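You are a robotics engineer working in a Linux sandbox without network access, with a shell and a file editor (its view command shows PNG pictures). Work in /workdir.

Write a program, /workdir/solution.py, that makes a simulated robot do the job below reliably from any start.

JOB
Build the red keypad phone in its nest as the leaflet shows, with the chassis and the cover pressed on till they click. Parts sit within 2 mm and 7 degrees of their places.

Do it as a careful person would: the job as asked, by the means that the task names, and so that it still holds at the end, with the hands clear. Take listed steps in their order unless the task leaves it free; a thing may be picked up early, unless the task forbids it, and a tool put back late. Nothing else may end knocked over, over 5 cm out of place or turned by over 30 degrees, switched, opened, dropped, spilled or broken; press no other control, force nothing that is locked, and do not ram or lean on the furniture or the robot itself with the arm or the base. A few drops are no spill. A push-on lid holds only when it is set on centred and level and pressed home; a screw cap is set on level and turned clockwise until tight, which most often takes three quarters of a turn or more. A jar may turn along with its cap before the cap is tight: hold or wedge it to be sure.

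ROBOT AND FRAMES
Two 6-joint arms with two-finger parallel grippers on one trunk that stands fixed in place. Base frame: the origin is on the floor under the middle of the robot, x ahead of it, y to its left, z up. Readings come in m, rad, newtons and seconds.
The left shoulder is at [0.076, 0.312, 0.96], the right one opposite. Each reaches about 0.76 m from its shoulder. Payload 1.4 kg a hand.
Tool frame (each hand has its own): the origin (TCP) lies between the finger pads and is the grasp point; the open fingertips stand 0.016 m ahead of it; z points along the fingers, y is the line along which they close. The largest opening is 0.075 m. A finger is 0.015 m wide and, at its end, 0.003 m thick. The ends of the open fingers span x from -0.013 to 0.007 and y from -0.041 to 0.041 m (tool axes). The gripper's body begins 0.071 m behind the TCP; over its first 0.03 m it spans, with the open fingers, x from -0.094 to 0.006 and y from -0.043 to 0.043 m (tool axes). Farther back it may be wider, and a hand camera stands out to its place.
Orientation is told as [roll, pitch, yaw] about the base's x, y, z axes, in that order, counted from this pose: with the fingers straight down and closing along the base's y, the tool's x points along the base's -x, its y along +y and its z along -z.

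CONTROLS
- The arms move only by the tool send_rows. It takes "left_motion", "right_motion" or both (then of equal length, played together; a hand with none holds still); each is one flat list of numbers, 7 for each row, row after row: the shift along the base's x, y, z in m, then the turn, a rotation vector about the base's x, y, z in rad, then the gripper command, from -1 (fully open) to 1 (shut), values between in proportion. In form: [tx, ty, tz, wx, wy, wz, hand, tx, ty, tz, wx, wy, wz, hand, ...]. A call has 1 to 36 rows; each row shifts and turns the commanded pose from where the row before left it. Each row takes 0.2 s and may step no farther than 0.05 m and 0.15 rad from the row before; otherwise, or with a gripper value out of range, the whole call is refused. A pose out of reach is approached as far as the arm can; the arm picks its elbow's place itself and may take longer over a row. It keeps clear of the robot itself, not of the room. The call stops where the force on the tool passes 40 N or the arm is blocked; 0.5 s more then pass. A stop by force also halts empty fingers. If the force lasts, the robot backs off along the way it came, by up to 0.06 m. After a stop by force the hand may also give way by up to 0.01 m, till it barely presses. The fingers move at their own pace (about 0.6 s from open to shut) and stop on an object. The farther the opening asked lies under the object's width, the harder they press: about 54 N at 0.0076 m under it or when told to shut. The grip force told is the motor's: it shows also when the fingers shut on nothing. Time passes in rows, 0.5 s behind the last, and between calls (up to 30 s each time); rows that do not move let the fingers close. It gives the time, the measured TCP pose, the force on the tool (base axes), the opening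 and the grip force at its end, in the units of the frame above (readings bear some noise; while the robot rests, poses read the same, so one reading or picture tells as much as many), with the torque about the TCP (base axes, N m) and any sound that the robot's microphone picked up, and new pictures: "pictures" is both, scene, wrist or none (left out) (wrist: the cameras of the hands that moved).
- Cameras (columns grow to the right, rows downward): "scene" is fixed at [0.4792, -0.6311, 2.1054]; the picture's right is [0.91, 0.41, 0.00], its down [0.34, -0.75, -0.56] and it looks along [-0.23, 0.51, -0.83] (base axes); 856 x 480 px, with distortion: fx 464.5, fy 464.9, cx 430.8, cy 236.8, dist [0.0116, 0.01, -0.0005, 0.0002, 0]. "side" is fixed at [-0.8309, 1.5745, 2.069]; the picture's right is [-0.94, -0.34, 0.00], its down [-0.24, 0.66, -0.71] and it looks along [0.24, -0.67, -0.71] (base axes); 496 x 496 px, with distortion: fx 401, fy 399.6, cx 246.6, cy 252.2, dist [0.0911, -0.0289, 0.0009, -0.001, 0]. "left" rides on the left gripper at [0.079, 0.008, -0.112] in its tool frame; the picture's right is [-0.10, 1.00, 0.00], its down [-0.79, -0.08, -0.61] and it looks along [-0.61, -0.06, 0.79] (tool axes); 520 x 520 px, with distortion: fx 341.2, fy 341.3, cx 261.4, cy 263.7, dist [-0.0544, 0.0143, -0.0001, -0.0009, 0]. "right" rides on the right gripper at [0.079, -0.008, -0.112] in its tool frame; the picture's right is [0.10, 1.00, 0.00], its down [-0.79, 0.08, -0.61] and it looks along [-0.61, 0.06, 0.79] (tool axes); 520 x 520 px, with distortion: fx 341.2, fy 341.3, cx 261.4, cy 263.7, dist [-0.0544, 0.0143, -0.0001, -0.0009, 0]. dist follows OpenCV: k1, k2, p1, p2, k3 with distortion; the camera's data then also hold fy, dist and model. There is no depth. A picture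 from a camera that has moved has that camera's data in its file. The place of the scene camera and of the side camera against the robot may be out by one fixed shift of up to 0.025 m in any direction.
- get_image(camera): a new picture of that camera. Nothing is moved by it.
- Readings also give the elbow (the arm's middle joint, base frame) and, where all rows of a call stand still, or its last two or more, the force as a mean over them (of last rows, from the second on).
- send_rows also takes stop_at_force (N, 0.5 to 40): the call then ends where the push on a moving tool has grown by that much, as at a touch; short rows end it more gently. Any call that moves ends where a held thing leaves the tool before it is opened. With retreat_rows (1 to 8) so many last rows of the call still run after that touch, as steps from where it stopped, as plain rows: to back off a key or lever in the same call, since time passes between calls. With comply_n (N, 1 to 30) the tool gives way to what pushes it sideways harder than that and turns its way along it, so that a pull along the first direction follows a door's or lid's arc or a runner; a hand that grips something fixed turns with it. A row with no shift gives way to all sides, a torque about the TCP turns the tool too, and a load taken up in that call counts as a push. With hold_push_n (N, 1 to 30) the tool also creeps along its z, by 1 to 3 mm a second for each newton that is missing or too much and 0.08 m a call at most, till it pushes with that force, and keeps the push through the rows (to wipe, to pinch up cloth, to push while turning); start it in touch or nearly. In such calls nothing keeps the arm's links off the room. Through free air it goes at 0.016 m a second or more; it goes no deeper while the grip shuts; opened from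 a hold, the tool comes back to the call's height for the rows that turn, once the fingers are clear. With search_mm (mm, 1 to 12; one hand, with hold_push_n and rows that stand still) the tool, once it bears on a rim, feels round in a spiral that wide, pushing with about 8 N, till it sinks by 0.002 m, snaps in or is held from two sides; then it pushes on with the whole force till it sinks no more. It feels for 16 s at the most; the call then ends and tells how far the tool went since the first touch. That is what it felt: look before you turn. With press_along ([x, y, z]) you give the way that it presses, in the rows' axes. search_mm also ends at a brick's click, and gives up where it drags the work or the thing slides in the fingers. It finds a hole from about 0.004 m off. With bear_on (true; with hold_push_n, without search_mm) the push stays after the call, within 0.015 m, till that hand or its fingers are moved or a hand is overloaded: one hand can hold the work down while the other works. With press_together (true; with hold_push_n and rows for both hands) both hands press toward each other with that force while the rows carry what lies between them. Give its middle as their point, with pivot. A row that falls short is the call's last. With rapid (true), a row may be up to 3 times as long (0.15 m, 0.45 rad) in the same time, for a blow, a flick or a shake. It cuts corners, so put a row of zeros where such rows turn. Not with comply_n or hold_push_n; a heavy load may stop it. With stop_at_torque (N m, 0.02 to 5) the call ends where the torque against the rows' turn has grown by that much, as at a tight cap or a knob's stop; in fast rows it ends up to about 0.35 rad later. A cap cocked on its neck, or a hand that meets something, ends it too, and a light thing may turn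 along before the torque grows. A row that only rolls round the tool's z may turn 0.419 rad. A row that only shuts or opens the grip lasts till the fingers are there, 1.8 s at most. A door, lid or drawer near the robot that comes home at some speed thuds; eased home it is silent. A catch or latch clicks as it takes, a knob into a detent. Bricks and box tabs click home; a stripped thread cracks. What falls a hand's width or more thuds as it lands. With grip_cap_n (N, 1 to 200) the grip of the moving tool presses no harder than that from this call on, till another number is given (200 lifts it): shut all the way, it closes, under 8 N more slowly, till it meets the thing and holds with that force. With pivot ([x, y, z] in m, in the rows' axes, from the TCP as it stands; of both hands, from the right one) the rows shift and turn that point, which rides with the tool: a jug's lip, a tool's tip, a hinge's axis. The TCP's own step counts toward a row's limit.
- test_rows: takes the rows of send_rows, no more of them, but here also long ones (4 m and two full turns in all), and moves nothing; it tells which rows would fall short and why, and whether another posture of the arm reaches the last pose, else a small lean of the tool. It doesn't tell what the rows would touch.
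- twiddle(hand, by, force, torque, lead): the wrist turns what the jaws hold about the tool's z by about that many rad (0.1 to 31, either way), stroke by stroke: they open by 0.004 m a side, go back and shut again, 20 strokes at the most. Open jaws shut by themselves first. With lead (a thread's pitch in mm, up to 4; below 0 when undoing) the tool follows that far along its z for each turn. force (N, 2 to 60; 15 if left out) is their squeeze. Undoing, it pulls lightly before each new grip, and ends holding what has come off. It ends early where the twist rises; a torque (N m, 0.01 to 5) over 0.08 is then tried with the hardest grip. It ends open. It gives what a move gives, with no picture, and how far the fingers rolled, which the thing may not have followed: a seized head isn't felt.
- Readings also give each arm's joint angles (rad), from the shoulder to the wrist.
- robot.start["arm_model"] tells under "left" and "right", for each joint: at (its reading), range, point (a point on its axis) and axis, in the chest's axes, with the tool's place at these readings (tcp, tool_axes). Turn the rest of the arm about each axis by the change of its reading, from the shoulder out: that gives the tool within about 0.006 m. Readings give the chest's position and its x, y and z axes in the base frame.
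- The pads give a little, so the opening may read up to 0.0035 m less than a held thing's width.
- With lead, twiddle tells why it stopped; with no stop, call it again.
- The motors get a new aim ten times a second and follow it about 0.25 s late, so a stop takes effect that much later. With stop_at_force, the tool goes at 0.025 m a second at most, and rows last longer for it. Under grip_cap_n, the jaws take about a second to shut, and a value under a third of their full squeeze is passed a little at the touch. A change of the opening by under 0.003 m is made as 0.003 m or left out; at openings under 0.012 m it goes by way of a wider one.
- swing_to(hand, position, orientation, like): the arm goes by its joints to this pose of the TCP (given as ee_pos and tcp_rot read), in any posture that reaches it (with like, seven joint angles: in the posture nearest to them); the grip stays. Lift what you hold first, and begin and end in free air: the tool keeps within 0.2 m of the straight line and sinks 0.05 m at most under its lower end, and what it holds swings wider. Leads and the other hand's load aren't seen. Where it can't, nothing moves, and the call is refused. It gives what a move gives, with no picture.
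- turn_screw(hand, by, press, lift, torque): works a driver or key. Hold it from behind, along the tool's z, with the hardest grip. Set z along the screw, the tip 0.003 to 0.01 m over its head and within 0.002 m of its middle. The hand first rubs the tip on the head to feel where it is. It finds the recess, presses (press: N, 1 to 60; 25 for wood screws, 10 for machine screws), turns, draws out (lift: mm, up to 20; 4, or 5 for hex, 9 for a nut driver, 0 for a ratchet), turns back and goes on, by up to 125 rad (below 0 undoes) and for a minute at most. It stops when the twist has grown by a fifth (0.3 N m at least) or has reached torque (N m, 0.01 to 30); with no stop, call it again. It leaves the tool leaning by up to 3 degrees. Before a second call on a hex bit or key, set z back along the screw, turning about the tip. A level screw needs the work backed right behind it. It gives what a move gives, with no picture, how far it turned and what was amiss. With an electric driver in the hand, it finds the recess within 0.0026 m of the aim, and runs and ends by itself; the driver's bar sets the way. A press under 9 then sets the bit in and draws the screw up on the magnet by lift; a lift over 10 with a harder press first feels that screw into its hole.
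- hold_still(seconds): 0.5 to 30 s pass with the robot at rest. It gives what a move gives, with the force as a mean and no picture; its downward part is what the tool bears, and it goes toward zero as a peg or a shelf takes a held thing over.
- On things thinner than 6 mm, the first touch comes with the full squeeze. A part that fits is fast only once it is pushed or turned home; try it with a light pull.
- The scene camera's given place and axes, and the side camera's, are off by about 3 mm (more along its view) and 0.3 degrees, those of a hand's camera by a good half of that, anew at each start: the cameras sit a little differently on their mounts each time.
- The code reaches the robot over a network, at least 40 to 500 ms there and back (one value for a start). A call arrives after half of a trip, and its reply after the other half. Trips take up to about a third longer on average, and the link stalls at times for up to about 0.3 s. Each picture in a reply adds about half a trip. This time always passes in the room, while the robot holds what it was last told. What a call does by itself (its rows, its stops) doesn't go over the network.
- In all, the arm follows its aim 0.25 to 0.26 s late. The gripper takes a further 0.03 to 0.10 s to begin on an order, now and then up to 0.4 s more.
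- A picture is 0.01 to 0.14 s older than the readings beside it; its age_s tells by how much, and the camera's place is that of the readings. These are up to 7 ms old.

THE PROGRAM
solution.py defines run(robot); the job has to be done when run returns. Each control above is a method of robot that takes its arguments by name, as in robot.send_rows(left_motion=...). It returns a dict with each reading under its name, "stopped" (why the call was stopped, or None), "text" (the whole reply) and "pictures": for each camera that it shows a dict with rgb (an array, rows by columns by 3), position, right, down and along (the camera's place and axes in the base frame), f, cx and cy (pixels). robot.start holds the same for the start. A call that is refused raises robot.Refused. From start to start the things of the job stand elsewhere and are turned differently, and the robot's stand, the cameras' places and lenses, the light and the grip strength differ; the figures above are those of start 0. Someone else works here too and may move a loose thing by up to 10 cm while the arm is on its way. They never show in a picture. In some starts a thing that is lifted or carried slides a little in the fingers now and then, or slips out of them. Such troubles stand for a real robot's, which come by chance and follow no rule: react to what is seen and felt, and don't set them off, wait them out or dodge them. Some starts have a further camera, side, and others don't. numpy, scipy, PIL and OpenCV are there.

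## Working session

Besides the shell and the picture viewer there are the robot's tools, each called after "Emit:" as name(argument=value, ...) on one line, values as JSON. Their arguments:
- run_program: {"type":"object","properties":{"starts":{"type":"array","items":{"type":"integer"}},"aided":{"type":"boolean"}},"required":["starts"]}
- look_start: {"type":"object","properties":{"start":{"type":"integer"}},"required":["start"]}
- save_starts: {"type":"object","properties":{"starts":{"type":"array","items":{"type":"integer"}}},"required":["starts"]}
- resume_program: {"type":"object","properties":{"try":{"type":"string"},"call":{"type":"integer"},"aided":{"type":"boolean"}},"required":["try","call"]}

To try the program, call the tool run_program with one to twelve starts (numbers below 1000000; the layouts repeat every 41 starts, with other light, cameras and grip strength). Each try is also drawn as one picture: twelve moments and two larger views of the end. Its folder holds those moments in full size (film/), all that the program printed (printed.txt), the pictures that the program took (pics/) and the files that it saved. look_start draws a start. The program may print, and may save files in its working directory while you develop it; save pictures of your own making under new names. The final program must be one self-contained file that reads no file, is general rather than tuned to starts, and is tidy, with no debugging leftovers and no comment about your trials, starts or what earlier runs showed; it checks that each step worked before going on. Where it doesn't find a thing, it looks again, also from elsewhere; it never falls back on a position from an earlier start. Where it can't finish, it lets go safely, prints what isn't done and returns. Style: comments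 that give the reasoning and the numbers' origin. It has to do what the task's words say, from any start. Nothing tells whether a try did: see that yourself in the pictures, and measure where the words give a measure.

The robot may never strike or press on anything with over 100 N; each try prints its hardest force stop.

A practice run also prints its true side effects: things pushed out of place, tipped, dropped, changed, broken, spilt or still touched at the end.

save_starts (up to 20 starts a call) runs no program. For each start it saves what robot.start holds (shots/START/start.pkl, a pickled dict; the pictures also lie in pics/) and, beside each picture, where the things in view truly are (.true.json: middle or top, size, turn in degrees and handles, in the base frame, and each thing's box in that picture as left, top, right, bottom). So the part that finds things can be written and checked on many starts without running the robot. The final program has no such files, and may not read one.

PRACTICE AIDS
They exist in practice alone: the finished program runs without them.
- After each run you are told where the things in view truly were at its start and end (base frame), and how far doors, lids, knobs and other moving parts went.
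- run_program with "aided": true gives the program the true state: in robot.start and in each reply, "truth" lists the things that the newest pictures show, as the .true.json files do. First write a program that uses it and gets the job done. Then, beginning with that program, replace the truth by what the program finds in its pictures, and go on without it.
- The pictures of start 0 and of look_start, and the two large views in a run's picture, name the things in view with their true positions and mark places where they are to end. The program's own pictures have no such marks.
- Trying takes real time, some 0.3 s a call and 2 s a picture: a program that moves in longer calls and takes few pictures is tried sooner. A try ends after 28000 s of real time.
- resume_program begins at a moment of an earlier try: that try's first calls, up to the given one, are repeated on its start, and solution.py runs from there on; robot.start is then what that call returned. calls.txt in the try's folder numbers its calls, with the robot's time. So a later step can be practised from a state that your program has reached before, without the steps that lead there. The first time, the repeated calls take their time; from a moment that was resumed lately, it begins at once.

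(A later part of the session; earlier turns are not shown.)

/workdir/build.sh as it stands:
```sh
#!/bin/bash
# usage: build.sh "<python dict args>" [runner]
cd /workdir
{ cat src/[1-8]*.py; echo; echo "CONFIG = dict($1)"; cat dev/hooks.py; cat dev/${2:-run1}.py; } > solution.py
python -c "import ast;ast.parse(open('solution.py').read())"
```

```bash
cd /workdir && cat dev/hooks.py dev/run1.py src/20_shapes.py; cat src/40_arm.py
```

```text
# ---- dev hooks
import pickle, os, time, json, traceback
np.set_printoptions(precision=1, suppress=True, linewidth=220, floatmode='fixed')
DEV = dict(calls=0, looks=0, clock=0.0)
def note(*a):
    if a[0] in ('spot',) and not CONFIG.get('spots'): return
    with open('log.txt', 'a') as fh:
        print(f"[{DEV['calls']}|{DEV['looks']}|{DEV['clock']:.0f}]", *[f'{x:.2f}' if isinstance(x, (float, np.floating)) else (f'({x[0]:.2g} {x[1]})' if isinstance(x, tuple) and len(x) == 2 else x) for x in a], file=fh)
def truth(part):
    t = DEV.get('truth', {}).get(part.name)
    return '' if not t else f"T[{t['centre'][0]*1000:.0f} {t['centre'][1]*1000:.0f} {t['foot_top_z'][0]*1000-740:.0f} y{t['yaw']:.0f} t{t.get('tilt', 0)}]"
class Spy:
    def __init__(s, robot): s.r = robot; s.start = robot.start; s.Refused = robot.Refused
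    def __getattr__(s, name):
        f = getattr(s.r, name)
        def call(**kw):
            s.n = vars(s).get('n', 0) + 1
            if s.n > CONFIG.get('most', 1200): raise RuntimeError('call budget')
            o = f(**kw); DEV['calls'] += 1; DEV['clock'] = o.get('clock') or DEV['clock']
            if o.get('truth') and o.get('pictures'): DEV['truth'] = {t['name']: t for t in o['truth']}
            extra = [l for l in o['text'].split('\n') if not l.startswith(('left_', 'right_', 'clock', 'chest', 'pictures', 'truth', 'taken')) and l.strip() != 'taken' and 'joints allow' not in l and 'stops so far' not in l and 'every row is in' not in l and 'would fall short' not in l]
            if extra: note('   reply:', ' / '.join(extra)[:300])
            with open('replies.pkl', 'ab') as fh: pickle.dump((DEV['calls'], name, kw, {k: v for k, v in o.items() if k != 'pictures'}), fh)
            return o
        return call
def state_of(world):
    name = lambda t: t.name if t else None
    things = list(world.things.values()) + [t for a in world.arms.values() for t in (a.hand, a.camera)]
    return dict(things={t.name: {**{k: v for k, v in vars(t).items() if k not in ('shape', 'host')}, 'host': name(t.host)} for t in things},
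                known=[t.name for t in world.known], world={k: v for k, v in vars(world).items() if k not in ('arms', 'things', 'known')},
                arms={s: {k: (name(v) if k == 'load' else v) for k, v in vars(a).items() if k not in ('robot', 'hand', 'camera')} for s, a in world.arms.items()})
def load_state(world, st):
    things = {t.name: t for t in list(world.things.values()) + [t for a in world.arms.values() for t in (a.hand, a.camera)]}
    for n, d in st['things'].items(): vars(things[n]).update({**d, 'host': things.get(d['host'])})
    world.known = [things[n] for n in st['known']]; vars(world).update(st['world'])
    for s, d in st['arms'].items(): vars(world.arms[s]).update({**d, 'load': things.get(d.get('load'))})
def record(world, arm, root, view, edges):
    DEV['looks'] += 1
    os.makedirs('looks', exist_ok=True)
    st = state_of(world)
    for a in st['arms'].values(): a['reply'] = {k: v for k, v in a['reply'].items() if k != 'pictures'}
    e = None if edges is None else dict(u=view.pixels(edges.in_camera()), r=edges.misses(), w=edges.weight, t=edges.trust, owner=[edges.things[i].name for i in edges.owner])
    pic = dict(rgb=cv2.imencode('.png', view.rgb)[1], f=view.focal[0], fy=view.focal[1], cx=view.centre[0], cy=view.centre[1], dist=view.dist)
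    pickle.dump(dict(state=st, side=arm.side, root=root.name, pic=pic, opening=view.opening, read=view.read, edges=e, truth=DEV.get('truth'), calls=DEV['calls']), open(f"looks/{DEV['looks']:03d}.pkl", 'wb'))
    if edges is None or edges.agreement()[0] < 0.5: note('   weak look', root.name, edges and edges.agreement())
def checkpoint(world, index):
    pickle.dump(dict(state=state_of(world), dev=DEV, index=index), open(f'check{index}.pkl', 'wb'))
    note('=== step', index, STEPS[index].part if index < len(STEPS) else 'end')
def begin(robot):
    spy = Spy(robot)
    if CONFIG.get('resume'):
        folder, index = CONFIG['resume']
        spy.start = pickle.load(open(f'/workdir/runs/{folder}/start.pkl', 'rb'))
        if CONFIG.get('look'):
            ck = pickle.load(open(f"/workdir/runs/{folder}/looks/{CONFIG['look']:03d}.pkl", 'rb')); DEV.update(calls=ck['calls'], looks=CONFIG['look'], truth=ck['truth'] or {})
        else:
            ck = pickle.load(open(f'/workdir/runs/{folder}/check{index}.pkl', 'rb')); DEV.update(ck['dev'])
        job = Job(spy); load_state(job.world, ck['state'])
    else:
        job, index = Job(spy), None
    pickle.dump(spy.start, open('start.pkl', 'wb'))
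    return job, index
def run(robot):
    job, index = begin(robot)
    try:
        if index is None:
            job.world.survey(); index = 0
        for i in range(index, CONFIG.get('until', len(STEPS))):
            checkpoint(job.world, i)
            job.assemble(STEPS[i])
        checkpoint(job.world, i + 1)
        job.withdraw()
        print('done', DEV['calls'], DEV['looks'])
    except Exception: print(''.join(traceback.format_exc().splitlines(True)[-5:]))

# ------------------------------------------------------------------ shapes

BENCH_Z = 0.740
BENCH, BLUE, NAVY, TEAL = (195, 180, 145), (75, 170, 210), (55, 85, 165), (45, 120, 115)
RED, ORANGE, YELLOW, GREEN = (185, 55, 50), (230, 135, 45), (235, 195, 55), (45, 125, 65)
WHITE, STEEL, PLATE, GREY = (228, 228, 218), (195, 192, 185), (165, 165, 165), (140, 142, 150)
SMOKE, SLATE, BLACK = (70, 65, 65), (60, 60, 60), (40, 40, 42)
GOLD, BRASS, LENS = (215, 170, 70), (165, 125, 40), (36, 33, 68)
SIDE_SHADE = 0.6


def slab(length, width, z0, z1, colour, at=(0, 0), radius=0.0, wall=np.inf, trust=1.0):
    """An upright block; with a wall it is open at the top, like a tray."""
    x, y = at
    return dict(low=(x - length / 2, y - width / 2, z0), high=(x + length / 2, y + width / 2, z1),
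                colour=colour, radius=radius, wall=wall, trust=trust)


def patch(length, width, z, colour, at=(0, 0), radius=0.0, trust=1.0):
    return slab(length, width, z, z + 0.02, colour, at, radius, trust=trust)


def disc(diameter, z, colour, at=(0, 0), trust=1.0):
    return patch(diameter, diameter, z, colour, at, diameter / 2, trust)


def ridge(length, width, z, at, bright=False):
    """The thin wall round a pocket, which shows as a dark line, or as a bright one if it is of steel."""
    return dict(patch(length, width, z, None, at, trust=1.5 if bright else 0.5), line=-1 if bright else 1)


class Shape:
    """Upright blocks with rounded corners, and points along their upper and lower rims."""

    def __init__(self, *blocks):
        self.low, self.high, self.radius, self.wall = (np.array([b[key] for b in blocks], float) * MM
                                                       for key in ('low', 'high', 'radius', 'wall'))
        self.colour = np.array([b['colour'] for b in blocks if b['colour'] is not None], float)
        self.middle = (self.low + self.high)[:, :2] / 2
        self.straight = (self.high - self.low)[:, :2] / 2 - self.radius[:, None]
        self.size = self.high.max(0) - self.low.min(0)
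        rows = []
        for number, entry in enumerate(blocks):
            low, high = self.low[number, 2], self.high[number, 2]
            # A lower rim lies in its own shadow and is the less sure one.
            rims = [(high, 1.0)] + [(low, 0.4)] * int(high - low > 0.6 * MM)
            for height, trust in rims * (entry['trust'] > 0):
                for spot, along, spacing in self.rim(number):
                    rows.append([*spot, height, *along, 0, spacing, trust * entry['trust'], number])
        rows = np.array(rows)
        self.points, self.along, self.spacing, self.trust = rows[:, :3], rows[:, 3:6], rows[:, 6], rows[:, 7]
        self.block = rows[:, 8].astype(int)
        self.lines = np.array([entry.get('line', 0) for entry in blocks])[self.block]
        self.lot = (np.arange(len(rows)) * 0.618034) % 1

    def rim(self, number):
        middle, straight, radius = self.middle[number], self.straight[number], self.radius[number]
        spacing = np.clip((straight.max() + radius) / 12, 0.7 * MM, 4 * MM)
        for quarter in range(4):
            out = np.round([np.cos(quarter * np.pi / 2), np.sin(quarter * np.pi / 2)])
            along = np.array([-out[1], out[0]])
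            half = straight @ np.abs(along) - (0.6 * MM if radius == 0 else 0)
            count = int(2 * half / spacing + 0.7)
            for share in (np.arange(count) + 0.5) / max(count, 1):
                yield middle + out * (straight + radius) + along * half * (2 * share - 1), along, spacing
            count = int(radius * np.pi / 2 / spacing + 0.3)
            for angle in (np.arange(count) + 0.5) / max(count, 1) * np.pi / 2:
                ray = out * np.cos(angle) + along * np.sin(angle)
                yield middle + (out + along) * straight + ray * radius, (-ray[1], ray[0]), spacing


FINGER_PIECES = [
    [(5.4, 0, 15.1), (-6.3, 0, 15.1), (6.3, 2.5, 15.6), (-6.3, 2.5, 15.1), (6.4, 7.4, -12.2), (6.4, 0, -12.2),
     (-26.2, 0, -12.2)],
    [(6.4, 7.4, -12.2), (6.4, 0, -12.2), (-26.2, 0, -12.2), (6.8, 25.5, -57), (6.8, 0, -57), (-58, 0, -57),
     (-20, 27, -57)]]
FINGER_OUTLINE = [(5.39, 0, 15.09), (-6.28, 0, 15.08), (-35.6, 0, -25), (6.26, 2.51, 15.56), (6.35, 7.35, -12.16),
                  (6.74, 20.63, -45)]
BODY_BELOW = 0.29


def finger_points(points, side, opening):
    points = np.array(points, float) * MM
    points[:, 1] = side * (points[:, 1] + opening / 2)
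    return points



# -------------------------------------------------------------------- arms

DOWN = np.diag([-1.0, 1.0, -1.0])       # the tool's axes at roll = pitch = yaw = 0
JOINTS = [0, 1, 3, 4, 5, 6]             # the third of the seven readings is no joint
FULL_OPENING = 0.075
FINGER_END = 16.3                       # mm ahead of the TCP, where the fingertips touch
TRAVEL_Z = BENCH_Z + 0.065              # the TCP's height between places: the tips pass 20 mm over the phone
# How far a joint's command runs ahead before the joint follows (friction, and play in the base joint).
SLACK = np.array([6.0, 9.0, 5.5, 5.0, 4.5, 4.0]) * 1e-3
STEADY_BEND = 0.7                       # with its elbow straighter than this (rad) the hand wanders by some mm
MOST_LAG = 0.008                        # a command this far beyond an obstacle presses with about 4 N


class Trouble(Exception):
    """A step didn't work."""


class Lost(Trouble):
    """A thing is not where it was, or has left the fingers."""

    def __init__(self, thing):
        super().__init__(f'the {thing.name} is not where it was')
        self.thing = thing


def tool_axes(yaw, lean=0.0):
    """Fingers down, closing along y at yaw 0, and leaning away from the camera about the closing axis."""
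    return turn([0, 0, yaw]) @ turn([0, -lean, 0]) @ DOWN


def fingertip(axes):
    """From the TCP to where the shut fingers first touch a level top: their flat end, or its edge."""
    ends = np.array([[6, 0, FINGER_END], [-6.3, 0, FINGER_END]]) * MM @ axes.T
    return ends[ends[:, 2] < ends[:, 2].min() + 0.7 * MM].mean(0)


def raised(frame, height):
    return flat_pose(0, 0, height) @ frame


def line(start, end, pace, least=1):
    """Frames from start (left out) to end, at most pace metres and 0.12 rad apart."""
    shift, swing = end[:3, 3] - start[:3, 3], turn_of(end[:3, :3] @ start[:3, :3].T)
    count = max(least, int(np.ceil(max(np.linalg.norm(shift) / pace, np.linalg.norm(swing) / 0.12))))
    return [pose(turn(swing * share) @ start[:3, :3], start[:3, 3] + shift * share)
            for share in np.arange(1, count + 1) / count]


class Arm:
    """One arm: its kinematics, its readings, and where its hand truly is."""

    def __init__(self, robot, side):
        self.robot, self.side = robot, side
        start, model = robot.start, robot.start['arm_model'][side]
        chest = pose(np.array(start['chest axes']).T, start['chest position'])
        self.zero, self.limits = np.array(model['at'])[JOINTS], np.array(model['range'])[JOINTS]
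        self.pivots = apply(chest, np.array(model['point'])[JOINTS])
        axes = np.array(model['axis'])[JOINTS] @ chest[:3, :3].T
        self.axes = axes / np.linalg.norm(axes, axis=1, keepdims=True)
        self.tool = chest @ pose(nearest_turn(np.array(model['tool_axes']).T), model['tcp'])
        self.hand = Thing(side + ' hand', None, np.eye(4))
        self.error = np.zeros(6)
        self.note(start)
        picture = start['pictures'][side]
        lens = pose(nearest_turn(np.c_[picture['right'], picture['down'], picture['along']]), picture['position'])
        self.camera = Thing(side + ' camera', None, inverse(self.read) @ lens, SURE, self.hand)
        self.cast = np.zeros(3)
        self.aim, self.grip, self.strain, self.adrift = self.read, -1.0, np.zeros(6), False
        self.load, self.load_width, self.sounds = None, 0.0, set()

    def forward(self, joints):
        """The tool's frame at these joint angles, and its motion per joint (shift over turn)."""
        frame, axes, pivots = np.eye(4), [], []
        for axis, pivot, rotation in zip(self.axes, self.pivots, turn(self.axes * (joints - self.zero)[:, None])):
            axes.append(frame[:3, :3] @ axis)
            pivots.append(apply(frame, pivot))
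            frame = frame @ pose(rotation, pivot - rotation @ pivot)
        frame = frame @ self.tool
        return frame, np.c_[np.cross(axes, frame[:3, 3] - pivots), axes].T

    def solve(self, frame):
        """The joint angles for a tool frame, elbow up, or None if it is out of reach."""
        joints = np.array([0, 0.7, 1.4, 0.8, np.pi / 2, 0])
        heading = np.arctan2(*(frame[:2, 3] - self.pivots[0, :2])[::-1])
        joints[0] = heading * self.axes[0, 2]
        rest = self.forward(joints)
        joints[5] = wrapped(yaw_of(frame) - yaw_of(rest[0])) * np.sign(rest[1][5, 5])
        for _ in range(25):
            now, motion = self.forward(joints)
            miss = np.r_[frame[:3, 3] - now[:3, 3], turn_of(frame[:3, :3] @ now[:3, :3].T)]
            if np.abs(miss).max() < 1e-5:
                return joints
            step = motion.T @ np.linalg.solve(motion @ motion.T + 1e-6 * np.eye(6), miss)
            joints = np.clip(joints + step * min(1, 0.5 / np.abs(step).max()), *self.limits.T)
        return None

    def room(self, frame, bend=STEADY_BEND):
        """How far (rad) the joints stay from their limits and the elbow from this bend, at a true pose."""
        joints = self.solve(self.read_of(frame))
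        if joints is None:
            return -1.0
        return min((joints - self.limits[:, 0]).min(), (self.limits[:, 1] - joints).min(), (joints[2] - bend) / 2)

    # The hand's error against its reading is nearly constant in the upright plane of the arm.

    def plane(self, frame):
        return turn([0, 0, np.arctan2(*(frame[:2, 3] - self.pivots[0, :2])[::-1])])

    def true_of(self, read, sign=1):
        plane, error = self.plane(read), sign * self.error
        return pose(turn(plane @ error[3:]) @ read[:3, :3], read[:3, 3] + plane @ error[:3])

    def read_of(self, true):
        return self.true_of(true, -1)

    def learn_error(self, read):
        plane, true = self.plane(read), self.hand.place
        self.error = np.r_[(true[:3, 3] - read[:3, 3]) @ plane, turn_of(true[:3, :3] @ read[:3, :3].T) @ plane]

    def note(self, reply):
        self.reply, self.opening = reply, reply[self.side + '_opening']
        self.joints = np.array(reply[self.side + '_joint angles'])[JOINTS]
        self.read = pose(Rotation.from_euler('xyz', reply[self.side + '_tcp_rot']).as_matrix() @ DOWN,
                         reply[self.side + '_ee_pos'])
        self.hand.place = self.true_of(self.read)

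    def rows(self, aims):
        """The rows that lead through these frames, and the frame that they end at."""
        rows, end = [], self.aim
        for aim in aims:
            # The robot takes rows to 0.1 mm, so the running sum is kept of the rounded ones.
            row = np.round(np.r_[aim[:3, 3] - end[:3, 3], turn_of(aim[:3, :3] @ end[:3, :3].T)], 4)
            end = pose(turn(row[3:]) @ end[:3, :3], end[:3, 3] + row[:3])
            rows += row.tolist() + [self.grip]
        return {self.side + '_motion': rows}, end

    def send(self, aims, opening=None, **options):
        """Command these frames, one a row, and return the last reply."""
        if opening is not None:
            self.grip = float(np.clip(1 - 2 * opening / FULL_OPENING, -1, 1))
        for first in range(0, len(aims), 36):
            rows, end = self.rows(aims[first:first + 36])
            reply = self.robot.send_rows(**{**rows, 'pictures': 'wrist' if first + 36 >= len(aims) else 'none', **options})
            self.note(reply)
            self.sounds |= {sound for sound in ('snap', 'click', 'pop') if sound in reply['text'].partition('heard:')[2]}
            halted = bool(reply['stopped']) or 'out of reach' in reply['text']
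            self.aim, self.strain, self.adrift = (self.read, np.zeros(6), True) if halted else (end, self.strain, self.adrift)
            # The pads give by up to 3.5 mm; fingers that come closer, or as close as told, are empty.
            empty = max(self.load_width - 4 * MM, (1 - self.grip) / 2 * FULL_OPENING + 0.5 * MM)
            if self.load and ('left the tool' in reply['text'] or self.opening < empty):
                part, self.load = self.load, None
                part.put(part.frame, SURE)
                raise Lost(part)
            if halted:
                # The arm was still moving then, so the picture and the readings don't agree.
                self.reply = {**reply, 'pictures': {}}
                break
        return reply

    def clears_body(self, *targets):
        """Whether the robot lets the arm go to these true poses, and 8 mm nearer to its trunk."""
        aims, joints = [], self.joints
        for target in targets:
            inward = target[:3, 3] * [-1, -1, 0]
            end = self.solve(self.read_of(flat_pose(*0.008 * inward / np.linalg.norm(inward)) @ target))
            if end is None:
                return False
            aims += [self.forward(joints + (end - joints) * share)[0] for share in (1 / 3, 2 / 3, 1)]
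            joints = end
        return 'body' not in self.robot.test_rows(**self.rows(aims)[0])['text']

    def view(self):
        if self.side not in self.reply['pictures']:
            self.fingers(None, 1)
        picture = self.reply['pictures'].get(self.side) or self.robot.get_image(camera=self.side)['pictures'][self.side]
        view = View(picture, self.camera, self.opening)
        view.cast, view.read = self.cast, self.read
        return view

    def route(self, target):
        """Frames up to the travel height, across by the joints, and down to the true pose target."""
        end = self.read_of(target)
        if np.linalg.norm(step_between(self.aim, end) * [1, 1, 0, 0.03, 0.03, 0.03]) < 0.02:
            return line(self.aim, end, 0.02)
        level = TRAVEL_Z - self.error[2]
        up, over = (raised(frame, max(0, level - frame[2, 3])) for frame in (self.aim, end))
        first, last = self.solve(up), self.solve(over)
        if first is None:
            up, first = self.aim, self.joints
        if last is None:
            raise Trouble('it is out of reach')
        count = int(max(np.linalg.norm(over[:3, 3] - up[:3, 3]) / 0.036,
                        (np.abs(last - first) @ [1, 0, 0.3, 0.5, 0.5, 1]) / 0.125)) + 2
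        frames = line(self.aim, up, 0.015) if up[2, 3] > self.aim[2, 3] else []
        for share in np.arange(1, count + 1) / count:
            frame = self.forward(first + (last - first) * share)[0]
            frame = raised(frame, max(0, level - frame[2, 3]))
            frames += line(frames[-1] if frames else self.aim, frame, 0.045)
        return frames + (line(over, end, 0.015, 2) if over[2, 3] > end[2, 3] else [])

    def travel(self, target, opening=None, straight=False, **options):
        """Go to the true pose target: by way of the travel height, or straight."""
        aims = line(self.aim, self.read_of(target), 0.025) if straight else self.route(target)
        before, after = (self.solve(frame) for frame in ([self.aim] + aims)[-2:])
        self.strain = np.zeros(6) if before is None or after is None else np.clip((after - before) / SLACK / 2, -1, 1)
        adrift, self.adrift = self.adrift, False
        self.send(aims + aims[-1:], opening, **options)
        if adrift and not self.adrift:
            # After a halt the robot's aim is known to a centimetre only. In free air it leads the hand by the slack.
            self.aim = flat_pose(*self.forward(self.joints)[1][:3] @ (self.strain * SLACK)) @ self.read

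    def adjust(self, target, opening=None, **options):
        """A small move of the hand to the true pose target.

        A joint that is to move against the way it is strained gets its slack added, so that
        all joints set off together and the hand goes straight.
        """
        lag = np.clip(self.aim[:3, 3] - self.read[:3, 3], -MOST_LAG, MOST_LAG)
        frames = pose(self.aim[:3, :3], self.read[:3, 3] + lag), self.read_of(target), self.read
        commanded, wanted, now = joints = [self.solve(frame) for frame in frames]
        if any(angles is None for angles in joints):
            return self.send(line(self.aim, self.read_of(target), 0.01, 2), opening, **options)
        way = wanted - now
        want = np.tanh(way / 0.002)
        taken_up = 0.7 * (want - self.strain) * np.abs(want)
        self.strain = self.strain + taken_up / 0.7
        start = commanded + taken_up * SLACK
        count = 1 + int(np.linalg.norm(target[:3, 3] - self.hand.place[:3, 3]) / 0.004 + np.abs(way).max() / 0.08)
        aims = [self.forward(start + way * share)[0] for share in np.arange(1, count + 1) / count]
        # A picture is a little older than the readings, so the hand rests for a row before one.
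        return self.send(aims + aims[-1:] * ('pictures' not in options), opening, **options)

    def fingertips(self, frame):
        """The corners of the fingers' ends, with the hand at this frame."""
        return apply(frame, [[x * 6 * MM, y * self.opening / 2, FINGER_END * MM] for x in (-1, 1) for y in (-1, 1)])

    def miss(self, target):
        """How far (mm) the hand is from a true pose: along and across its jaws, and in height."""
        off = self.hand.place[:3, 3] - target[:3, 3]
        across = target[:3, 1]
        return np.array([off @ np.cross(across, [0, 0, -1]), off @ across, off[2]]) / MM

    def creep(self, target, opening=None):
        """One small step toward the true pose target.

        Each new aim leaves the soft arm some 0.5 mm off at random. Correcting that in full would
        only add to it, so a step makes up for less than half of the miss, and for 1.5 mm at most.
        """
        shift, swing = 0.4 * (target - self.hand.place)[:3, 3], 0.4 * turn_of(target[:3, :3] @ self.hand.place[:3, :3].T)
        shift[:2] /= max(1, np.linalg.norm(shift[:2]) / (1.5 * MM))
        lag = np.clip((self.aim - self.read)[:3, 3] + shift, -MOST_LAG, MOST_LAG)
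        self.send([pose(turn(swing) @ self.aim[:3, :3], self.read[:3, 3] + lag)], opening, pictures='none')

    def reach(self, target, within, tries=12):
        """Move until the readings put the hand within so many mm of the target."""
        for number in range(tries):
            if np.linalg.norm(step_between(self.hand.place, target) / UNITS) > (5 if number else 2.5):
                self.adjust(target, pictures='none')
            else:
                self.creep(target)
            if (np.abs(self.miss(target)) < within).all():
                break

    def settle(self, target, opening, within, least):
        """The same in at least so many steps, with the fingers working by 3 mm at about this opening.

        Moving fingers shake the joints loose, and the hand then sinks or rises by up to 3 mm to
        where it is in balance. So that is done now, and not when they close on a part.
        """
        for number in range(1, 30):
            self.creep(target, opening + 3.2 * MM * (self.opening < opening + 1.6 * MM))
            if number >= least and (np.abs(self.miss(target)) < within).all():
                break

    def lower(self, target, deep):
        """Feel the way down to the true pose target; under deep (mm) over it, a stop is taken for the bottom.

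        What lands on a wall bears on it with some 2 N only, and the next steps slide it off.
        """
        lowest, stalled = np.inf, 0
        for _ in range(40):
            self.creep(raised(target, (self.miss(target)[2] - 3.5) * MM))
            height, bearing = self.miss(target)[2], (self.read - self.aim)[2, 3] > MOST_LAG - 2.5 * MM
            lowest, stalled = (height, 0) if height < lowest - 0.3 else (lowest, stalled + bearing)
            note('   low', self.miss(target), (self.aim - self.read)[:3, 3] / MM) if CONFIG.get('lows') else None
            if height < 0.5 or stalled >= (2 if height < deep else 10):
                break

    def rise(self, height, **options):
        return self.adjust(raised(self.hand.place, height), **options)

    def relax(self):
        """Take the strain off the joints, so that none breaks loose later."""
        self.strain = np.zeros(6)
        self.send([self.read], pictures='none')

    def fingers(self, opening, rows, **options):
        return self.send([self.aim] * rows, opening, **options)
```

```bash
cd /workdir && ./build.sh "most=3500"
```

```text
(no output)
```

Emit:
run_program(starts=[129,132,133,134,135,137,138,140,141,142,144,145], aided=true)

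```text
start 129: the program ran to its end; ended at 2000 s after 1499 calls; force stops 0; side effects: none; picture: runs/048_start129/film.png
truly, at the start (base frame, m): face shell middle [0.248, 0.152, 0.755], turned -84.0 degrees; earpiece middle [0.473, 0.217, 0.752], turned -84.0 degrees; display middle [0.407, 0.21, 0.752], turned -84.0 degrees; keypad middle [0.415, 0.126, 0.752], turned -84.0 degrees; microphone middle [0.481, 0.133, 0.752], turned -84.0 degrees; main board middle [0.334, 0.16, 0.751], turned -84.0 degrees; camera middle [0.441, -0.214, 0.753], turned -83.0 degrees; torch lamp middle [0.447, -0.258, 0.753], turned -83.0 degrees; loudspeaker middle [0.389, -0.345, 0.753], turned -83.0 degrees; vibration motor middle [0.452, -0.301, 0.753], turned -83.0 degrees; small battery middle [0.375, -0.232, 0.753], turned -83.0 degrees; aerial middle [0.383, -0.294, 0.753], turned -83.0 degrees; test card middle [0.458, -0.345, 0.75], turned -83.0 degrees; chassis middle [0.282, -0.398, 0.749], turned -156.0 degrees; battery cover middle [0.218, -0.065, 0.744], turned -81.0 degrees; blue parts mat middle [0.331, -0.295, 0.745], turned -83.0 degrees
truly, at the end (base frame, m): face shell middle [0.384, -0.09, 0.753], turned -90.0 degrees; earpiece middle [0.384, -0.037, 0.752], turned -90.0 degrees; display middle [0.385, -0.067, 0.752], turned -90.0 degrees; keypad middle [0.385, -0.114, 0.752], turned -90.0 degrees; main board middle [0.385, -0.09, 0.756], turned -90.0 degrees; camera middle [0.376, -0.04, 0.762], turned -89.0 degrees; torch lamp middle [0.399, -0.04, 0.762], turned -90.0 degrees; loudspeaker middle [0.384, -0.057, 0.762], turned -89.0 degrees; vibration motor middle [0.384, -0.072, 0.762], turned -90.0 degrees; small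 battery middle [0.385, -0.118, 0.762], turned -89.0 degrees; aerial middle [0.385, -0.144, 0.762], turned -89.0 degrees; test card middle [0.385, -0.088, 0.762], turned -90.0 degrees; chassis middle [0.384, -0.09, 0.758], turned -90.0 degrees; battery cover middle [0.384, -0.09, 0.763], turned -89.0 degrees; thumb nut middle [0.269, 0.402, 0.747], turned -90.0 degrees; stop sleeve middle [0.339, 0.406, 0.752], turned -90.0 degrees
done 1499 230

start 132: the program ran to its end; ended at 1703 s after 928 calls; force stops 0; side effects: none; picture: runs/048_start132/film.png
truly, at the start (base frame, m): face shell middle [0.316, 0.141, 0.755], turned -90.0 degrees; display middle [0.48, 0.183, 0.752], turned -90.0 degrees; keypad middle [0.479, 0.099, 0.752], turned -90.0 degrees; microphone middle [0.545, 0.098, 0.752], turned -90.0 degrees; main board middle [0.402, 0.141, 0.751], turned -90.0 degrees; camera middle [0.511, -0.182, 0.753], turned -90.0 degrees; loudspeaker middle [0.442, -0.306, 0.753], turned -90.0 degrees; small battery middle [0.443, -0.192, 0.753], turned -90.0 degrees; aerial middle [0.442, -0.254, 0.753], turned -90.0 degrees; test card middle [0.51, -0.314, 0.75], turned -90.0 degrees; chassis middle [0.288, -0.307, 0.749], turned 66.0 degrees; battery cover middle [0.294, -0.11, 0.746], turned 43.0 degrees; thumb nut middle [0.319, 0.452, 0.747], turned -90.0 degrees; thumb nut middle [0.319, 0.394, 0.747], turned -90.0 degrees; thumb nut middle [0.319, 0.51, 0.747], turned -90.0 degrees; stop sleeve middle [0.389, 0.404, 0.752], turned -90.0 degrees
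truly, at the end (base frame, m): face shell middle [0.434, -0.04, 0.753], turned -90.0 degrees; display middle [0.435, -0.017, 0.752], turned -90.0 degrees; keypad middle [0.435, -0.064, 0.752], turned -90.0 degrees; main board middle [0.435, -0.041, 0.756], turned -90.0 degrees; small battery middle [0.435, -0.068, 0.762], turned -90.0 degrees; chassis middle [0.434, -0.04, 0.758], turned -90.0 degrees; battery cover middle [0.434, -0.04, 0.763], turned -90.0 degrees; thumb nut middle [0.319, 0.394, 0.747], turned -90.0 degrees; thumb nut middle [0.319, 0.452, 0.747], turned -90.0 degrees; thumb nut middle [0.319, 0.51, 0.747], turned -90.0 degrees; stop sleeve middle [0.389, 0.404, 0.752], turned -90.0 degrees; stop sleeve middle [0.389, 0.456, 0.752], turned -90.0 degrees; stop sleeve middle [0.389, 0.508, 0.752], turned -90.0 degrees; thumb nut middle [0.319, 0.568, 0.747], turned -90.0 degrees; stop sleeve middle [0.389, 0.56, 0.752], turned -90.0 degrees; blue parts mat middle [0.39, -0.248, 0.745], turned -90.0 degrees
done 928 193

start 133: the program ran to its end; ended at 2199 s after 1169 calls; force stops 0; side effects: none; picture: runs/048_start133/film.png
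truly, at the start (base frame, m): face shell middle [0.35, 0.287, 0.755], turned -102.0 degrees; earpiece middle [0.584, 0.282, 0.752], turned -102.0 degrees; display middle [0.519, 0.295, 0.752], turned -102.0 degrees; keypad middle [0.502, 0.213, 0.752], turned -102.0 degrees; microphone middle [0.567, 0.199, 0.752], turned -102.0 degrees; main board middle [0.434, 0.269, 0.751], turned -102.0 degrees; camera middle [0.603, -0.104, 0.753], turned -92.0 degrees; torch lamp middle [0.601, -0.148, 0.753], turned -92.0 degrees; loudspeaker middle [0.53, -0.225, 0.753], turned -92.0 degrees; vibration motor middle [0.599, -0.192, 0.753], turned -92.0 degrees; small battery middle [0.534, -0.111, 0.753], turned -92.0 degrees; aerial middle [0.532, -0.173, 0.753], turned -92.0 degrees; test card middle [0.598, -0.236, 0.75], turned -92.0 degrees; chassis middle [0.35, 0.034, 0.746], turned 40.0 degrees; battery cover middle [0.375, -0.254, 0.747], turned -41.0 degrees; thumb nut middle [0.369, 0.494, 0.747], turned -90.0 degrees
truly, at the end (base frame, m): face shell middle [0.484, 0.06, 0.753], turned -90.0 degrees; display middle [0.485, 0.083, 0.752], turned -90.0 degrees; keypad middle [0.485, 0.036, 0.752], turned -90.0 degrees; main board middle [0.485, 0.06, 0.756], turned -90.0 degrees; chassis middle [0.484, 0.06, 0.758], turned -90.0 degrees; battery cover middle [0.484, 0.06, 0.763], turned -90.0 degrees; thumb nut middle [0.369, 0.494, 0.747], turned -90.0 degrees; thumb nut middle [0.369, 0.552, 0.747], turned -90.0 degrees; stop sleeve middle [0.439, 0.504, 0.752], turned -90.0 degrees; blue parts mat middle [0.456, 0.265, 0.745], turned -102.0 degrees; stop sleeve middle [0.439, 0.556, 0.752], turned -90.0 degrees; thumb nut middle [0.369, 0.61, 0.747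], turned -90.0 degrees; stop sleeve middle [0.439, 0.608, 0.752], turned -90.0 degrees; thumb nut middle [0.369, 0.668, 0.747], turned -90.0 degrees; stop sleeve middle [0.439, 0.66, 0.752], turned -90.0 degrees; blue parts mat middle [0.48, -0.166, 0.745], turned -92.0 degrees
done 1169 240

start 134: the program ran to its end; ended at 1871 s after 1235 calls; force stops 0; side effects: none; picture: runs/048_start134/film.png
truly, at the start (base frame, m): face shell middle [0.246, 0.292, 0.755], turned -98.0 degrees; earpiece middle [0.479, 0.302, 0.752], turned -98.0 degrees; display middle [0.414, 0.311, 0.752], turned -98.0 degrees; keypad middle [0.402, 0.228, 0.752], turned -98.0 degrees; microphone middle [0.468, 0.218, 0.752], turned -98.0 degrees; main board middle [0.331, 0.28, 0.751], turned -98.0 degrees; camera middle [0.478, -0.152, 0.753], turned -89.0 degrees; torch lamp middle [0.479, -0.196, 0.753], turned -89.0 degrees; loudspeaker middle [0.413, -0.278, 0.753], turned -89.0 degrees; vibration motor middle [0.48, -0.24, 0.753], turned -89.0 degrees; small battery middle [0.41, -0.164, 0.753], turned -89.0 degrees; aerial middle [0.412, -0.226, 0.753], turned -89.0 degrees; test card middle [0.481, -0.284, 0.75], turned -89.0 degrees; chassis middle [0.244, -0.308, 0.749], turned -89.0 degrees; battery cover middle [0.231, 0.053, 0.744], turned 92.0 degrees; blue parts mat middle [0.353, 0.277, 0.745], turned -98.0 degrees
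truly, at the end (base frame, m): face shell middle [0.384, 0.01, 0.753], turned -90.0 degrees; display middle [0.385, 0.034, 0.752], turned -90.0 degrees; keypad middle [0.385, -0.014, 0.752], turned -91.0 degrees; main board middle [0.385, 0.011, 0.756], turned -90.0 degrees; camera middle [0.377, 0.061, 0.762], turned -90.0 degrees; torch lamp middle [0.4, 0.061, 0.762], turned -90.0 degrees; loudspeaker middle [0.385, 0.043, 0.762], turned -90.0 degrees; vibration motor middle [0.385, 0.028, 0.762], turned -90.0 degrees; small battery middle [0.385, -0.017, 0.762], turned -90.0 degrees; test card middle [0.385, 0.013, 0.762], turned -90.0 degrees; chassis middle [0.384, 0.01, 0.758], turned -90.0 degrees; battery cover middle [0.384, 0.01, 0.763], turned -90.0 degrees; thumb nut middle [0.269, 0.444, 0.747], turned -90.0 degrees; stop sleeve middle [0.339, 0.454, 0.752], turned -90.0 degrees; thumb nut middle [0.269, 0.502, 0.747], turned -90.0 degrees; stop sleeve middle [0.339, 0.506, 0.752], turned -90.0 degrees
done 1235 222

start 135: the program ran to its end; ended at 757 s after 431 calls; force stops 0; side effects: none; picture: runs/048_start135/film.png
truly, at the start (base frame, m): face shell middle [0.268, 0.174, 0.755], turned -89.0 degrees; earpiece middle [0.497, 0.222, 0.752], turned -89.0 degrees; display middle [0.431, 0.22, 0.752], turned -89.0 degrees; keypad middle [0.433, 0.136, 0.752], turned -89.0 degrees; microphone middle [0.499, 0.138, 0.752], turned -89.0 degrees; main board middle [0.354, 0.176, 0.751], turned -89.0 degrees; camera middle [0.495, -0.19, 0.753], turned -97.0 degrees; torch lamp middle [0.49, -0.233, 0.753], turned -97.0 degrees; loudspeaker middle [0.413, -0.305, 0.753], turned -97.0 degrees; vibration motor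 middle [0.485, -0.277, 0.753], turned -97.0 degrees; small battery middle [0.426, -0.192, 0.753], turned -97.0 degrees; aerial middle [0.419, -0.253, 0.753], turned -97.0 degrees; test card middle [0.48, -0.321, 0.75], turned -97.0 degrees; chassis middle [0.226, -0.278, 0.749], turned -42.0 degrees; battery cover middle [0.238, -0.093, 0.746], turned 92.0 degrees; blue parts mat middle [0.368, -0.241, 0.745], turned -97.0 degrees
truly, at the end (base frame, m): face shell middle [0.384, -0.04, 0.753], turned -90.0 degrees; display middle [0.383, -0.016, 0.752], turned -90.0 degrees; keypad middle [0.383, -0.063, 0.752], turned -90.0 degrees; main board middle [0.383, -0.039, 0.756], turned -89.0 degrees; loudspeaker middle [0.413, -0.305, 0.753], turned -97.0 degrees; vibration motor middle [0.485, -0.277, 0.753], turned -97.0 degrees; small battery middle [0.426, -0.192, 0.753], turned -97.0 degrees; aerial middle [0.419, -0.253, 0.753], turned -97.0 degrees; test card middle [0.48, -0.321, 0.75], turned -97.0 degrees; chassis middle [0.384, -0.04, 0.76], turned -91.0 degrees; battery cover middle [0.238, -0.093, 0.746], turned 92.0 degrees; blue parts mat middle [0.368, -0.241, 0.745], turned -97.0 degrees; blue parts mat middle [0.376, 0.177, 0.745], turned -89.0 degrees; keypad phone leaflet middle [0.659, -0.132, 0.873], turned -85.0 degrees
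    look()
    ~~~~^^
  File "solution.py", line 1489, in look
    raise Lost(part)
<run_path>.Lost: the chassis is not where it was

start 137: the program ran to its end; ended at 1147 s after 667 calls; force stops 0; side effects: none; picture: runs/048_start137/film.png
truly, at the start (base frame, m): face shell middle [0.248, 0.197, 0.755], turned -78.0 degrees; earpiece middle [0.463, 0.288, 0.752], turned -78.0 degrees; display middle [0.399, 0.274, 0.752], turned -78.0 degrees; keypad middle [0.417, 0.191, 0.752], turned -78.0 degrees; microphone middle [0.481, 0.206, 0.752], turned -78.0 degrees; main board middle [0.332, 0.216, 0.751], turned -78.0 degrees; camera middle [0.51, -0.126, 0.753], turned -83.0 degrees; torch lamp middle [0.515, -0.17, 0.753], turned -83.0 degrees; loudspeaker middle [0.458, -0.258, 0.753], turned -83.0 degrees; vibration motor middle [0.521, -0.214, 0.753], turned -83.0 degrees; small battery middle [0.443, -0.145, 0.753], turned -83.0 degrees; aerial middle [0.451, -0.206, 0.753], turned -83.0 degrees; test card middle [0.526, -0.257, 0.75], turned -83.0 degrees; chassis middle [0.282, -0.262, 0.749], turned -102.0 degrees; battery cover middle [0.371, -0.21, 0.747], turned -83.0 degrees; blue parts mat middle [0.353, 0.22, 0.745], turned -78.0 degrees
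truly, at the end (base frame, m): face shell middle [0.384, 0.01, 0.753], turned -90.0 degrees; earpiece middle [0.384, 0.063, 0.752], turned -90.0 degrees; display middle [0.384, 0.033, 0.752], turned -90.0 degrees; keypad middle [0.384, -0.014, 0.752], turned -90.0 degrees; main board middle [0.384, 0.009, 0.756], turned -90.0 degrees; camera middle [0.376, 0.06, 0.762], turned -90.0 degrees; torch lamp middle [0.4, 0.06, 0.762], turned -90.0 degrees; loudspeaker middle [0.384, 0.043, 0.762], turned -90.0 degrees; vibration motor middle [0.384, 0.027, 0.762], turned -90.0 degrees; small battery middle [0.384, -0.018, 0.762], turned -90.0 degrees; aerial middle [0.384, -0.044, 0.762], turned -90.0 degrees; test card middle [0.384, 0.012, 0.762], turned -90.0 degrees; chassis middle [0.384, 0.01, 0.758], turned -90.0 degrees; battery cover middle [0.384, 0.01, 0.763], turned -90.0 degrees; thumb nut middle [0.269, 0.444, 0.747], turned -90.0 degrees; stop sleeve middle [0.339, 0.454, 0.752], turned -90.0 degrees
done 667 153

start 138: the program ran to its end; ended at 1337 s after 652 calls; force stops 0; side effects: none; picture: runs/048_start138/film.png
truly, at the start (base frame, m): face shell middle [0.258, 0.3, 0.755], turned -105.0 degrees; display middle [0.427, 0.298, 0.752], turned -105.0 degrees; keypad middle [0.405, 0.217, 0.752], turned -105.0 degrees; microphone middle [0.469, 0.199, 0.752], turned -105.0 degrees; main board middle [0.341, 0.278, 0.751], turned -105.0 degrees; camera middle [0.503, -0.132, 0.753], turned -91.0 degrees; torch lamp middle [0.502, -0.176, 0.753], turned -91.0 degrees; loudspeaker middle [0.434, -0.255, 0.753], turned -91.0 degrees; vibration motor middle [0.502, -0.22, 0.753], turned -91.0 degrees; small battery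 middle [0.435, -0.141, 0.753], turned -91.0 degrees; aerial middle [0.434, -0.203, 0.753], turned -91.0 degrees; test card middle [0.501, -0.264, 0.75], turned -91.0 degrees; chassis middle [0.259, -0.075, 0.748], turned -63.0 degrees; battery cover middle [0.354, -0.196, 0.747], turned -91.0 degrees; blue parts mat middle [0.362, 0.272, 0.745], turned -105.0 degrees; keypad phone leaflet middle [0.651, 0.01, 0.873], turned -92.0 degrees
truly, at the end (base frame, m): face shell middle [0.384, 0.01, 0.753], turned -90.0 degrees; display middle [0.385, 0.033, 0.752], turned -90.0 degrees; keypad middle [0.384, -0.014, 0.752], turned -90.0 degrees; main board middle [0.384, 0.01, 0.756], turned -90.0 degrees; camera middle [0.377, 0.061, 0.762], turned -90.0 degrees; torch lamp middle [0.4, 0.061, 0.762], turned -91.0 degrees; small battery middle [0.384, -0.017, 0.762], turned -90.0 degrees; chassis middle [0.384, 0.01, 0.758], turned -90.0 degrees; battery cover middle [0.384, 0.01, 0.763], turned -90.0 degrees; thumb nut middle [0.269, 0.444, 0.747], turned -90.0 degrees; stop sleeve middle [0.339, 0.454, 0.752], turned -90.0 degrees; thumb nut middle [0.269, 0.502, 0.747], turned -90.0 degrees; stop sleeve middle [0.339, 0.506, 0.752], turned -90.0 degrees; blue parts mat middle [0.362, 0.272, 0.745], turned -105.0 degrees; thumb nut middle [0.269, 0.56, 0.747], turned -90.0 degrees; stop sleeve middle [0.339, 0.558, 0.752], turned -90.0 degrees
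done 652 160

start 140: the program ran to its end; ended at 529 s after 236 calls; force stops 0; side effects: none; picture: runs/048_start140/film.png
truly, at the start (base frame, m): face shell middle [0.324, 0.214, 0.755], turned -78.0 degrees; earpiece middle [0.541, 0.301, 0.752], turned -78.0 degrees; display middle [0.476, 0.288, 0.752], turned -78.0 degrees; keypad middle [0.493, 0.206, 0.752], turned -78.0 degrees; main board middle [0.408, 0.231, 0.751], turned -78.0 degrees; camera middle [0.498, -0.181, 0.753], turned -95.0 degrees; torch lamp middle [0.494, -0.225, 0.753], turned -95.0 degrees; loudspeaker middle [0.42, -0.299, 0.753], turned -95.0 degrees; vibration motor middle [0.491, -0.269, 0.753], turned -95.0 degrees; small battery middle [0.429, -0.185, 0.753], turned -95.0 degrees; aerial middle [0.424, -0.247, 0.753], turned -95.0 degrees; test card middle [0.487, -0.313, 0.75], turned -95.0 degrees; chassis middle [0.261, -0.228, 0.749], turned -95.0 degrees; battery cover middle [0.297, -0.107, 0.746], turned -167.0 degrees; blue parts mat middle [0.373, -0.237, 0.745], turned -95.0 degrees; blue parts mat middle [0.43, 0.236, 0.745], turned -78.0 degrees
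truly, at the end (base frame, m): face shell middle [0.434, 0.01, 0.753], turned -90.0 degrees; earpiece middle [0.541, 0.301, 0.752], turned -79.0 degrees; display middle [0.476, 0.288, 0.752], turned -79.0 degrees; keypad middle [0.493, 0.206, 0.752], turned -79.0 degrees; microphone middle [0.434, -0.044, 0.754], turned -90.0 degrees; main board middle [0.408, 0.231, 0.751], turned -79.0 degrees; camera middle [0.498, -0.181, 0.753], turned -95.0 degrees; loudspeaker middle [0.42, -0.299, 0.753], turned -95.0 degrees; small battery middle [0.429, -0.185, 0.753], turned -95.0 degrees; aerial middle [0.424, -0.247, 0.753], turned -95.0 degrees; test card middle [0.487, -0.313, 0.75], turned -95.0 degrees; chassis middle [0.261, -0.228, 0.749], turned -95.0 degrees; battery cover middle [0.297, -0.107, 0.746], turned -167.0 degrees; blue parts mat middle [0.373, -0.237, 0.745], turned -95.0 degrees; thumb nut middle [0.319, 0.444, 0.747], turned -90.0 degrees; thumb nut middle [0.319, 0.502, 0.747], turned -90.0 degrees
    self.seat(step)
    ~~~~~~~~~^^^^^^
  File "solution.py", line 1858, in seat
    raise Trouble(f'the {step.part} does not go into its seat')
<run_path>.Trouble: the microphone does not go into its seat

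start 141: the program ran to its end; ended at 1611 s after 897 calls; force stops 0; side effects: none; picture: runs/048_start141/film.png
truly, at the start (base frame, m): face shell middle [0.272, 0.215, 0.755], turned -73.0 degrees; earpiece middle [0.479, 0.324, 0.752], turned -73.0 degrees; display middle [0.416, 0.304, 0.752], turned -73.0 degrees; keypad middle [0.441, 0.224, 0.752], turned -73.0 degrees; microphone middle [0.504, 0.244, 0.752], turned -73.0 degrees; main board middle [0.354, 0.241, 0.751], turned -73.0 degrees; camera middle [0.498, -0.154, 0.753], turned -89.0 degrees; torch lamp middle [0.499, -0.198, 0.753], turned -89.0 degrees; loudspeaker middle [0.433, -0.28, 0.753], turned -89.0 degrees; vibration motor middle [0.5, -0.242, 0.753], turned -89.0 degrees; small battery middle [0.43, -0.166, 0.753], turned -89.0 degrees; aerial middle [0.432, -0.228, 0.753], turned -89.0 degrees; test card middle [0.501, -0.286, 0.75], turned -89.0 degrees; chassis middle [0.26, -0.28, 0.749], turned 158.0 degrees; battery cover middle [0.253, -0.037, 0.744], turned 54.0 degrees; blue parts mat middle [0.38, -0.223, 0.745], turned -89.0 degrees
truly, at the end (base frame, m): face shell middle [0.384, 0.011, 0.753], turned -90.0 degrees; display middle [0.385, 0.034, 0.752], turned -90.0 degrees; keypad middle [0.384, -0.013, 0.752], turned -90.0 degrees; main board middle [0.384, 0.011, 0.756], turned -90.0 degrees; camera middle [0.376, 0.061, 0.762], turned -90.0 degrees; torch lamp middle [0.399, 0.061, 0.762], turned -90.0 degrees; loudspeaker middle [0.384, 0.044, 0.762], turned -90.0 degrees; vibration motor middle [0.384, 0.028, 0.762], turned -90.0 degrees; small battery middle [0.385, -0.017, 0.762], turned -90.0 degrees; aerial middle [0.384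, -0.043, 0.762], turned -90.0 degrees; test card middle [0.384, 0.013, 0.762], turned -90.0 degrees; chassis middle [0.384, 0.011, 0.758], turned -90.0 degrees; battery cover middle [0.384, 0.011, 0.763], turned -89.0 degrees; thumb nut middle [0.269, 0.444, 0.747], turned -90.0 degrees; stop sleeve middle [0.339, 0.454, 0.752], turned -90.0 degrees; thumb nut middle [0.269, 0.502, 0.747], turned -90.0 degrees
done 897 199

start 142: the program ran to its end; ended at 1654 s after 952 calls; force stops 0; side effects: none; picture: runs/048_start142/film.png
truly, at the start (base frame, m): face shell middle [0.316, 0.217, 0.755], turned -93.0 degrees; earpiece middle [0.548, 0.246, 0.752], turned -93.0 degrees; display middle [0.482, 0.25, 0.752], turned -93.0 degrees; keypad middle [0.477, 0.166, 0.752], turned -93.0 degrees; microphone middle [0.543, 0.162, 0.752], turned -93.0 degrees; main board middle [0.402, 0.212, 0.751], turned -93.0 degrees; camera middle [0.546, -0.189, 0.753], turned -98.0 degrees; torch lamp middle [0.54, -0.232, 0.753], turned -98.0 degrees; loudspeaker middle [0.461, -0.302, 0.753], turned -98.0 degrees; vibration motor middle [0.534, -0.276, 0.753], turned -98.0 degrees; small battery middle [0.477, -0.189, 0.753], turned -98.0 degrees; aerial middle [0.469, -0.25, 0.753], turned -98.0 degrees; test card middle [0.528, -0.319, 0.75], turned -98.0 degrees; chassis middle [0.448, -0.396, 0.746], turned -9.0 degrees; battery cover middle [0.294, -0.036, 0.744], turned 162.0 degrees; thumb nut middle [0.319, 0.452, 0.747], turned -90.0 degrees
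truly, at the end (base frame, m): face shell middle [0.434, -0.04, 0.753], turned -90.0 degrees; earpiece middle [0.434, 0.013, 0.752], turned -90.0 degrees; display middle [0.434, -0.017, 0.752], turned -90.0 degrees; keypad middle [0.434, -0.065, 0.752], turned -90.0 degrees; main board middle [0.434, -0.041, 0.756], turned -90.0 degrees; small battery middle [0.435, -0.068, 0.762], turned -90.0 degrees; aerial middle [0.434, -0.094, 0.762], turned -90.0 degrees; chassis middle [0.434, -0.04, 0.758], turned -90.0 degrees; battery cover middle [0.434, -0.04, 0.763], turned -90.0 degrees; thumb nut middle [0.319, 0.394, 0.747], turned -90.0 degrees; thumb nut middle [0.319, 0.452, 0.747], turned -90.0 degrees; thumb nut middle [0.319, 0.51, 0.747], turned -90.0 degrees; stop sleeve middle [0.389, 0.456, 0.752], turned -90.0 degrees; stop sleeve middle [0.389, 0.508, 0.752], turned -90.0 degrees; thumb nut middle [0.319, 0.568, 0.747], turned -90.0 degrees; stop sleeve middle [0.389, 0.56, 0.752], turned -90.0 degrees
done 952 189

start 144: the program ran to its end; ended at 1641 s after 874 calls; force stops 0; side effects: none; picture: runs/048_start144/film.png
truly, at the start (base frame, m): face shell middle [0.322, 0.265, 0.755], turned -80.0 degrees; earpiece middle [0.542, 0.345, 0.752], turned -80.0 degrees; display middle [0.477, 0.334, 0.752], turned -80.0 degrees; keypad middle [0.491, 0.251, 0.752], turned -80.0 degrees; main board middle [0.407, 0.279, 0.751], turned -80.0 degrees; loudspeaker middle [0.509, -0.2, 0.753], turned -81.0 degrees; vibration motor middle [0.571, -0.154, 0.753], turned -81.0 degrees; small battery middle [0.492, -0.087, 0.753], turned -81.0 degrees; aerial middle [0.501, -0.148, 0.753], turned -81.0 degrees; test card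 middle [0.577, -0.197, 0.75], turned -81.0 degrees; chassis middle [0.286, 0.065, 0.746], turned 47.0 degrees; battery cover middle [0.539, -0.313, 0.744], turned 176.0 degrees; blue parts mat middle [0.428, 0.283, 0.745], turned -80.0 degrees; blue parts mat middle [0.449, -0.15, 0.745], turned -81.0 degrees
truly, at the end (base frame, m): face shell middle [0.434, 0.06, 0.753], turned -90.0 degrees; display middle [0.434, 0.084, 0.752], turned -90.0 degrees; keypad middle [0.434, 0.036, 0.752], turned -90.0 degrees; main board middle [0.434, 0.06, 0.756], turned -89.0 degrees; camera middle [0.426, 0.111, 0.762], turned -90.0 degrees; torch lamp middle [0.449, 0.111, 0.762], turned -89.0 degrees; loudspeaker middle [0.434, 0.093, 0.762], turned -89.0 degrees; vibration motor middle [0.434, 0.078, 0.762], turned -89.0 degrees; small battery middle [0.435, 0.033, 0.762], turned -89.0 degrees; test card middle [0.431, 0.063, 0.763], turned -96.0 degrees; chassis middle [0.434, 0.06, 0.758], turned -89.0 degrees; battery cover middle [0.434, 0.06, 0.763], turned -89.0 degrees; thumb nut middle [0.319, 0.494, 0.747], turned -90.0 degrees; thumb nut middle [0.319, 0.552, 0.747], turned -90.0 degrees; stop sleeve middle [0.389, 0.504, 0.752], turned -90.0 degrees; stop sleeve middle [0.389, 0.556, 0.752], turned -90.0 degrees
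done 874 195

start 145: the program ran to its end; ended at 921 s after 2031 calls; force stops 0; side effects: none; picture: runs/048_start145/film.png
truly, at the start (base frame, m): face shell middle [0.236, 0.202, 0.755], turned -95.0 degrees; earpiece middle [0.469, 0.222, 0.752], turned -95.0 degrees; display middle [0.403, 0.228, 0.752], turned -95.0 degrees; keypad middle [0.395, 0.145, 0.752], turned -95.0 degrees; microphone middle [0.461, 0.139, 0.752], turned -95.0 degrees; main board middle [0.322, 0.194, 0.751], turned -95.0 degrees; camera middle [0.496, -0.159, 0.753], turned -88.0 degrees; torch lamp middle [0.498, -0.203, 0.753], turned -88.0 degrees; loudspeaker middle [0.434, -0.286, 0.753], turned -88.0 degrees; vibration motor middle [0.5, -0.247, 0.753], turned -88.0 degrees; small battery middle [0.429, -0.172, 0.753], turned -88.0 degrees; aerial middle [0.431, -0.234, 0.753], turned -88.0 degrees; test card middle [0.502, -0.291, 0.75], turned -88.0 degrees; chassis middle [0.189, -0.112, 0.746], turned 90.0 degrees; battery cover middle [0.265, -0.274, 0.747], turned 17.0 degrees; blue parts mat middle [0.379, -0.231, 0.745], turned -88.0 degrees
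truly, at the end (base frame, m): face shell middle [0.384, -0.04, 0.753], turned -90.0 degrees; display middle [0.384, -0.016, 0.752], turned -90.0 degrees; keypad middle [0.384, -0.064, 0.752], turned -90.0 degrees; microphone middle [0.384, -0.093, 0.752], turned -90.0 degrees; main board middle [0.384, -0.04, 0.756], turned -90.0 degrees; camera middle [0.497, -0.16, 0.753], turned -88.0 degrees; loudspeaker middle [0.434, -0.287, 0.753], turned -88.0 degrees; vibration motor middle [0.501, -0.248, 0.753], turned -88.0 degrees; small battery middle [0.429, -0.173, 0.753], turned -88.0 degrees; aerial middle [0.432, -0.235, 0.753], turned -88.0 degrees; test card middle [0.503, -0.292, 0.75], turned -88.0 degrees; chassis middle [0.208, -0.113, 0.746], turned 76.0 degrees; battery cover middle [0.265, -0.274, 0.747], turned 17.0 degrees; blue parts mat middle [0.38, -0.231, 0.745], turned -88.0 degrees; blue parts mat middle [0.344, 0.192, 0.745], turned -95.0 degrees
    self.seat(step)
    ~~~~~~~~~^^^^^^
  File "solution.py", line 1858, in seat
    raise Trouble(f'the {step.part} does not go into its seat')
<run_path>.Trouble: the chassis does not go into its seat
```

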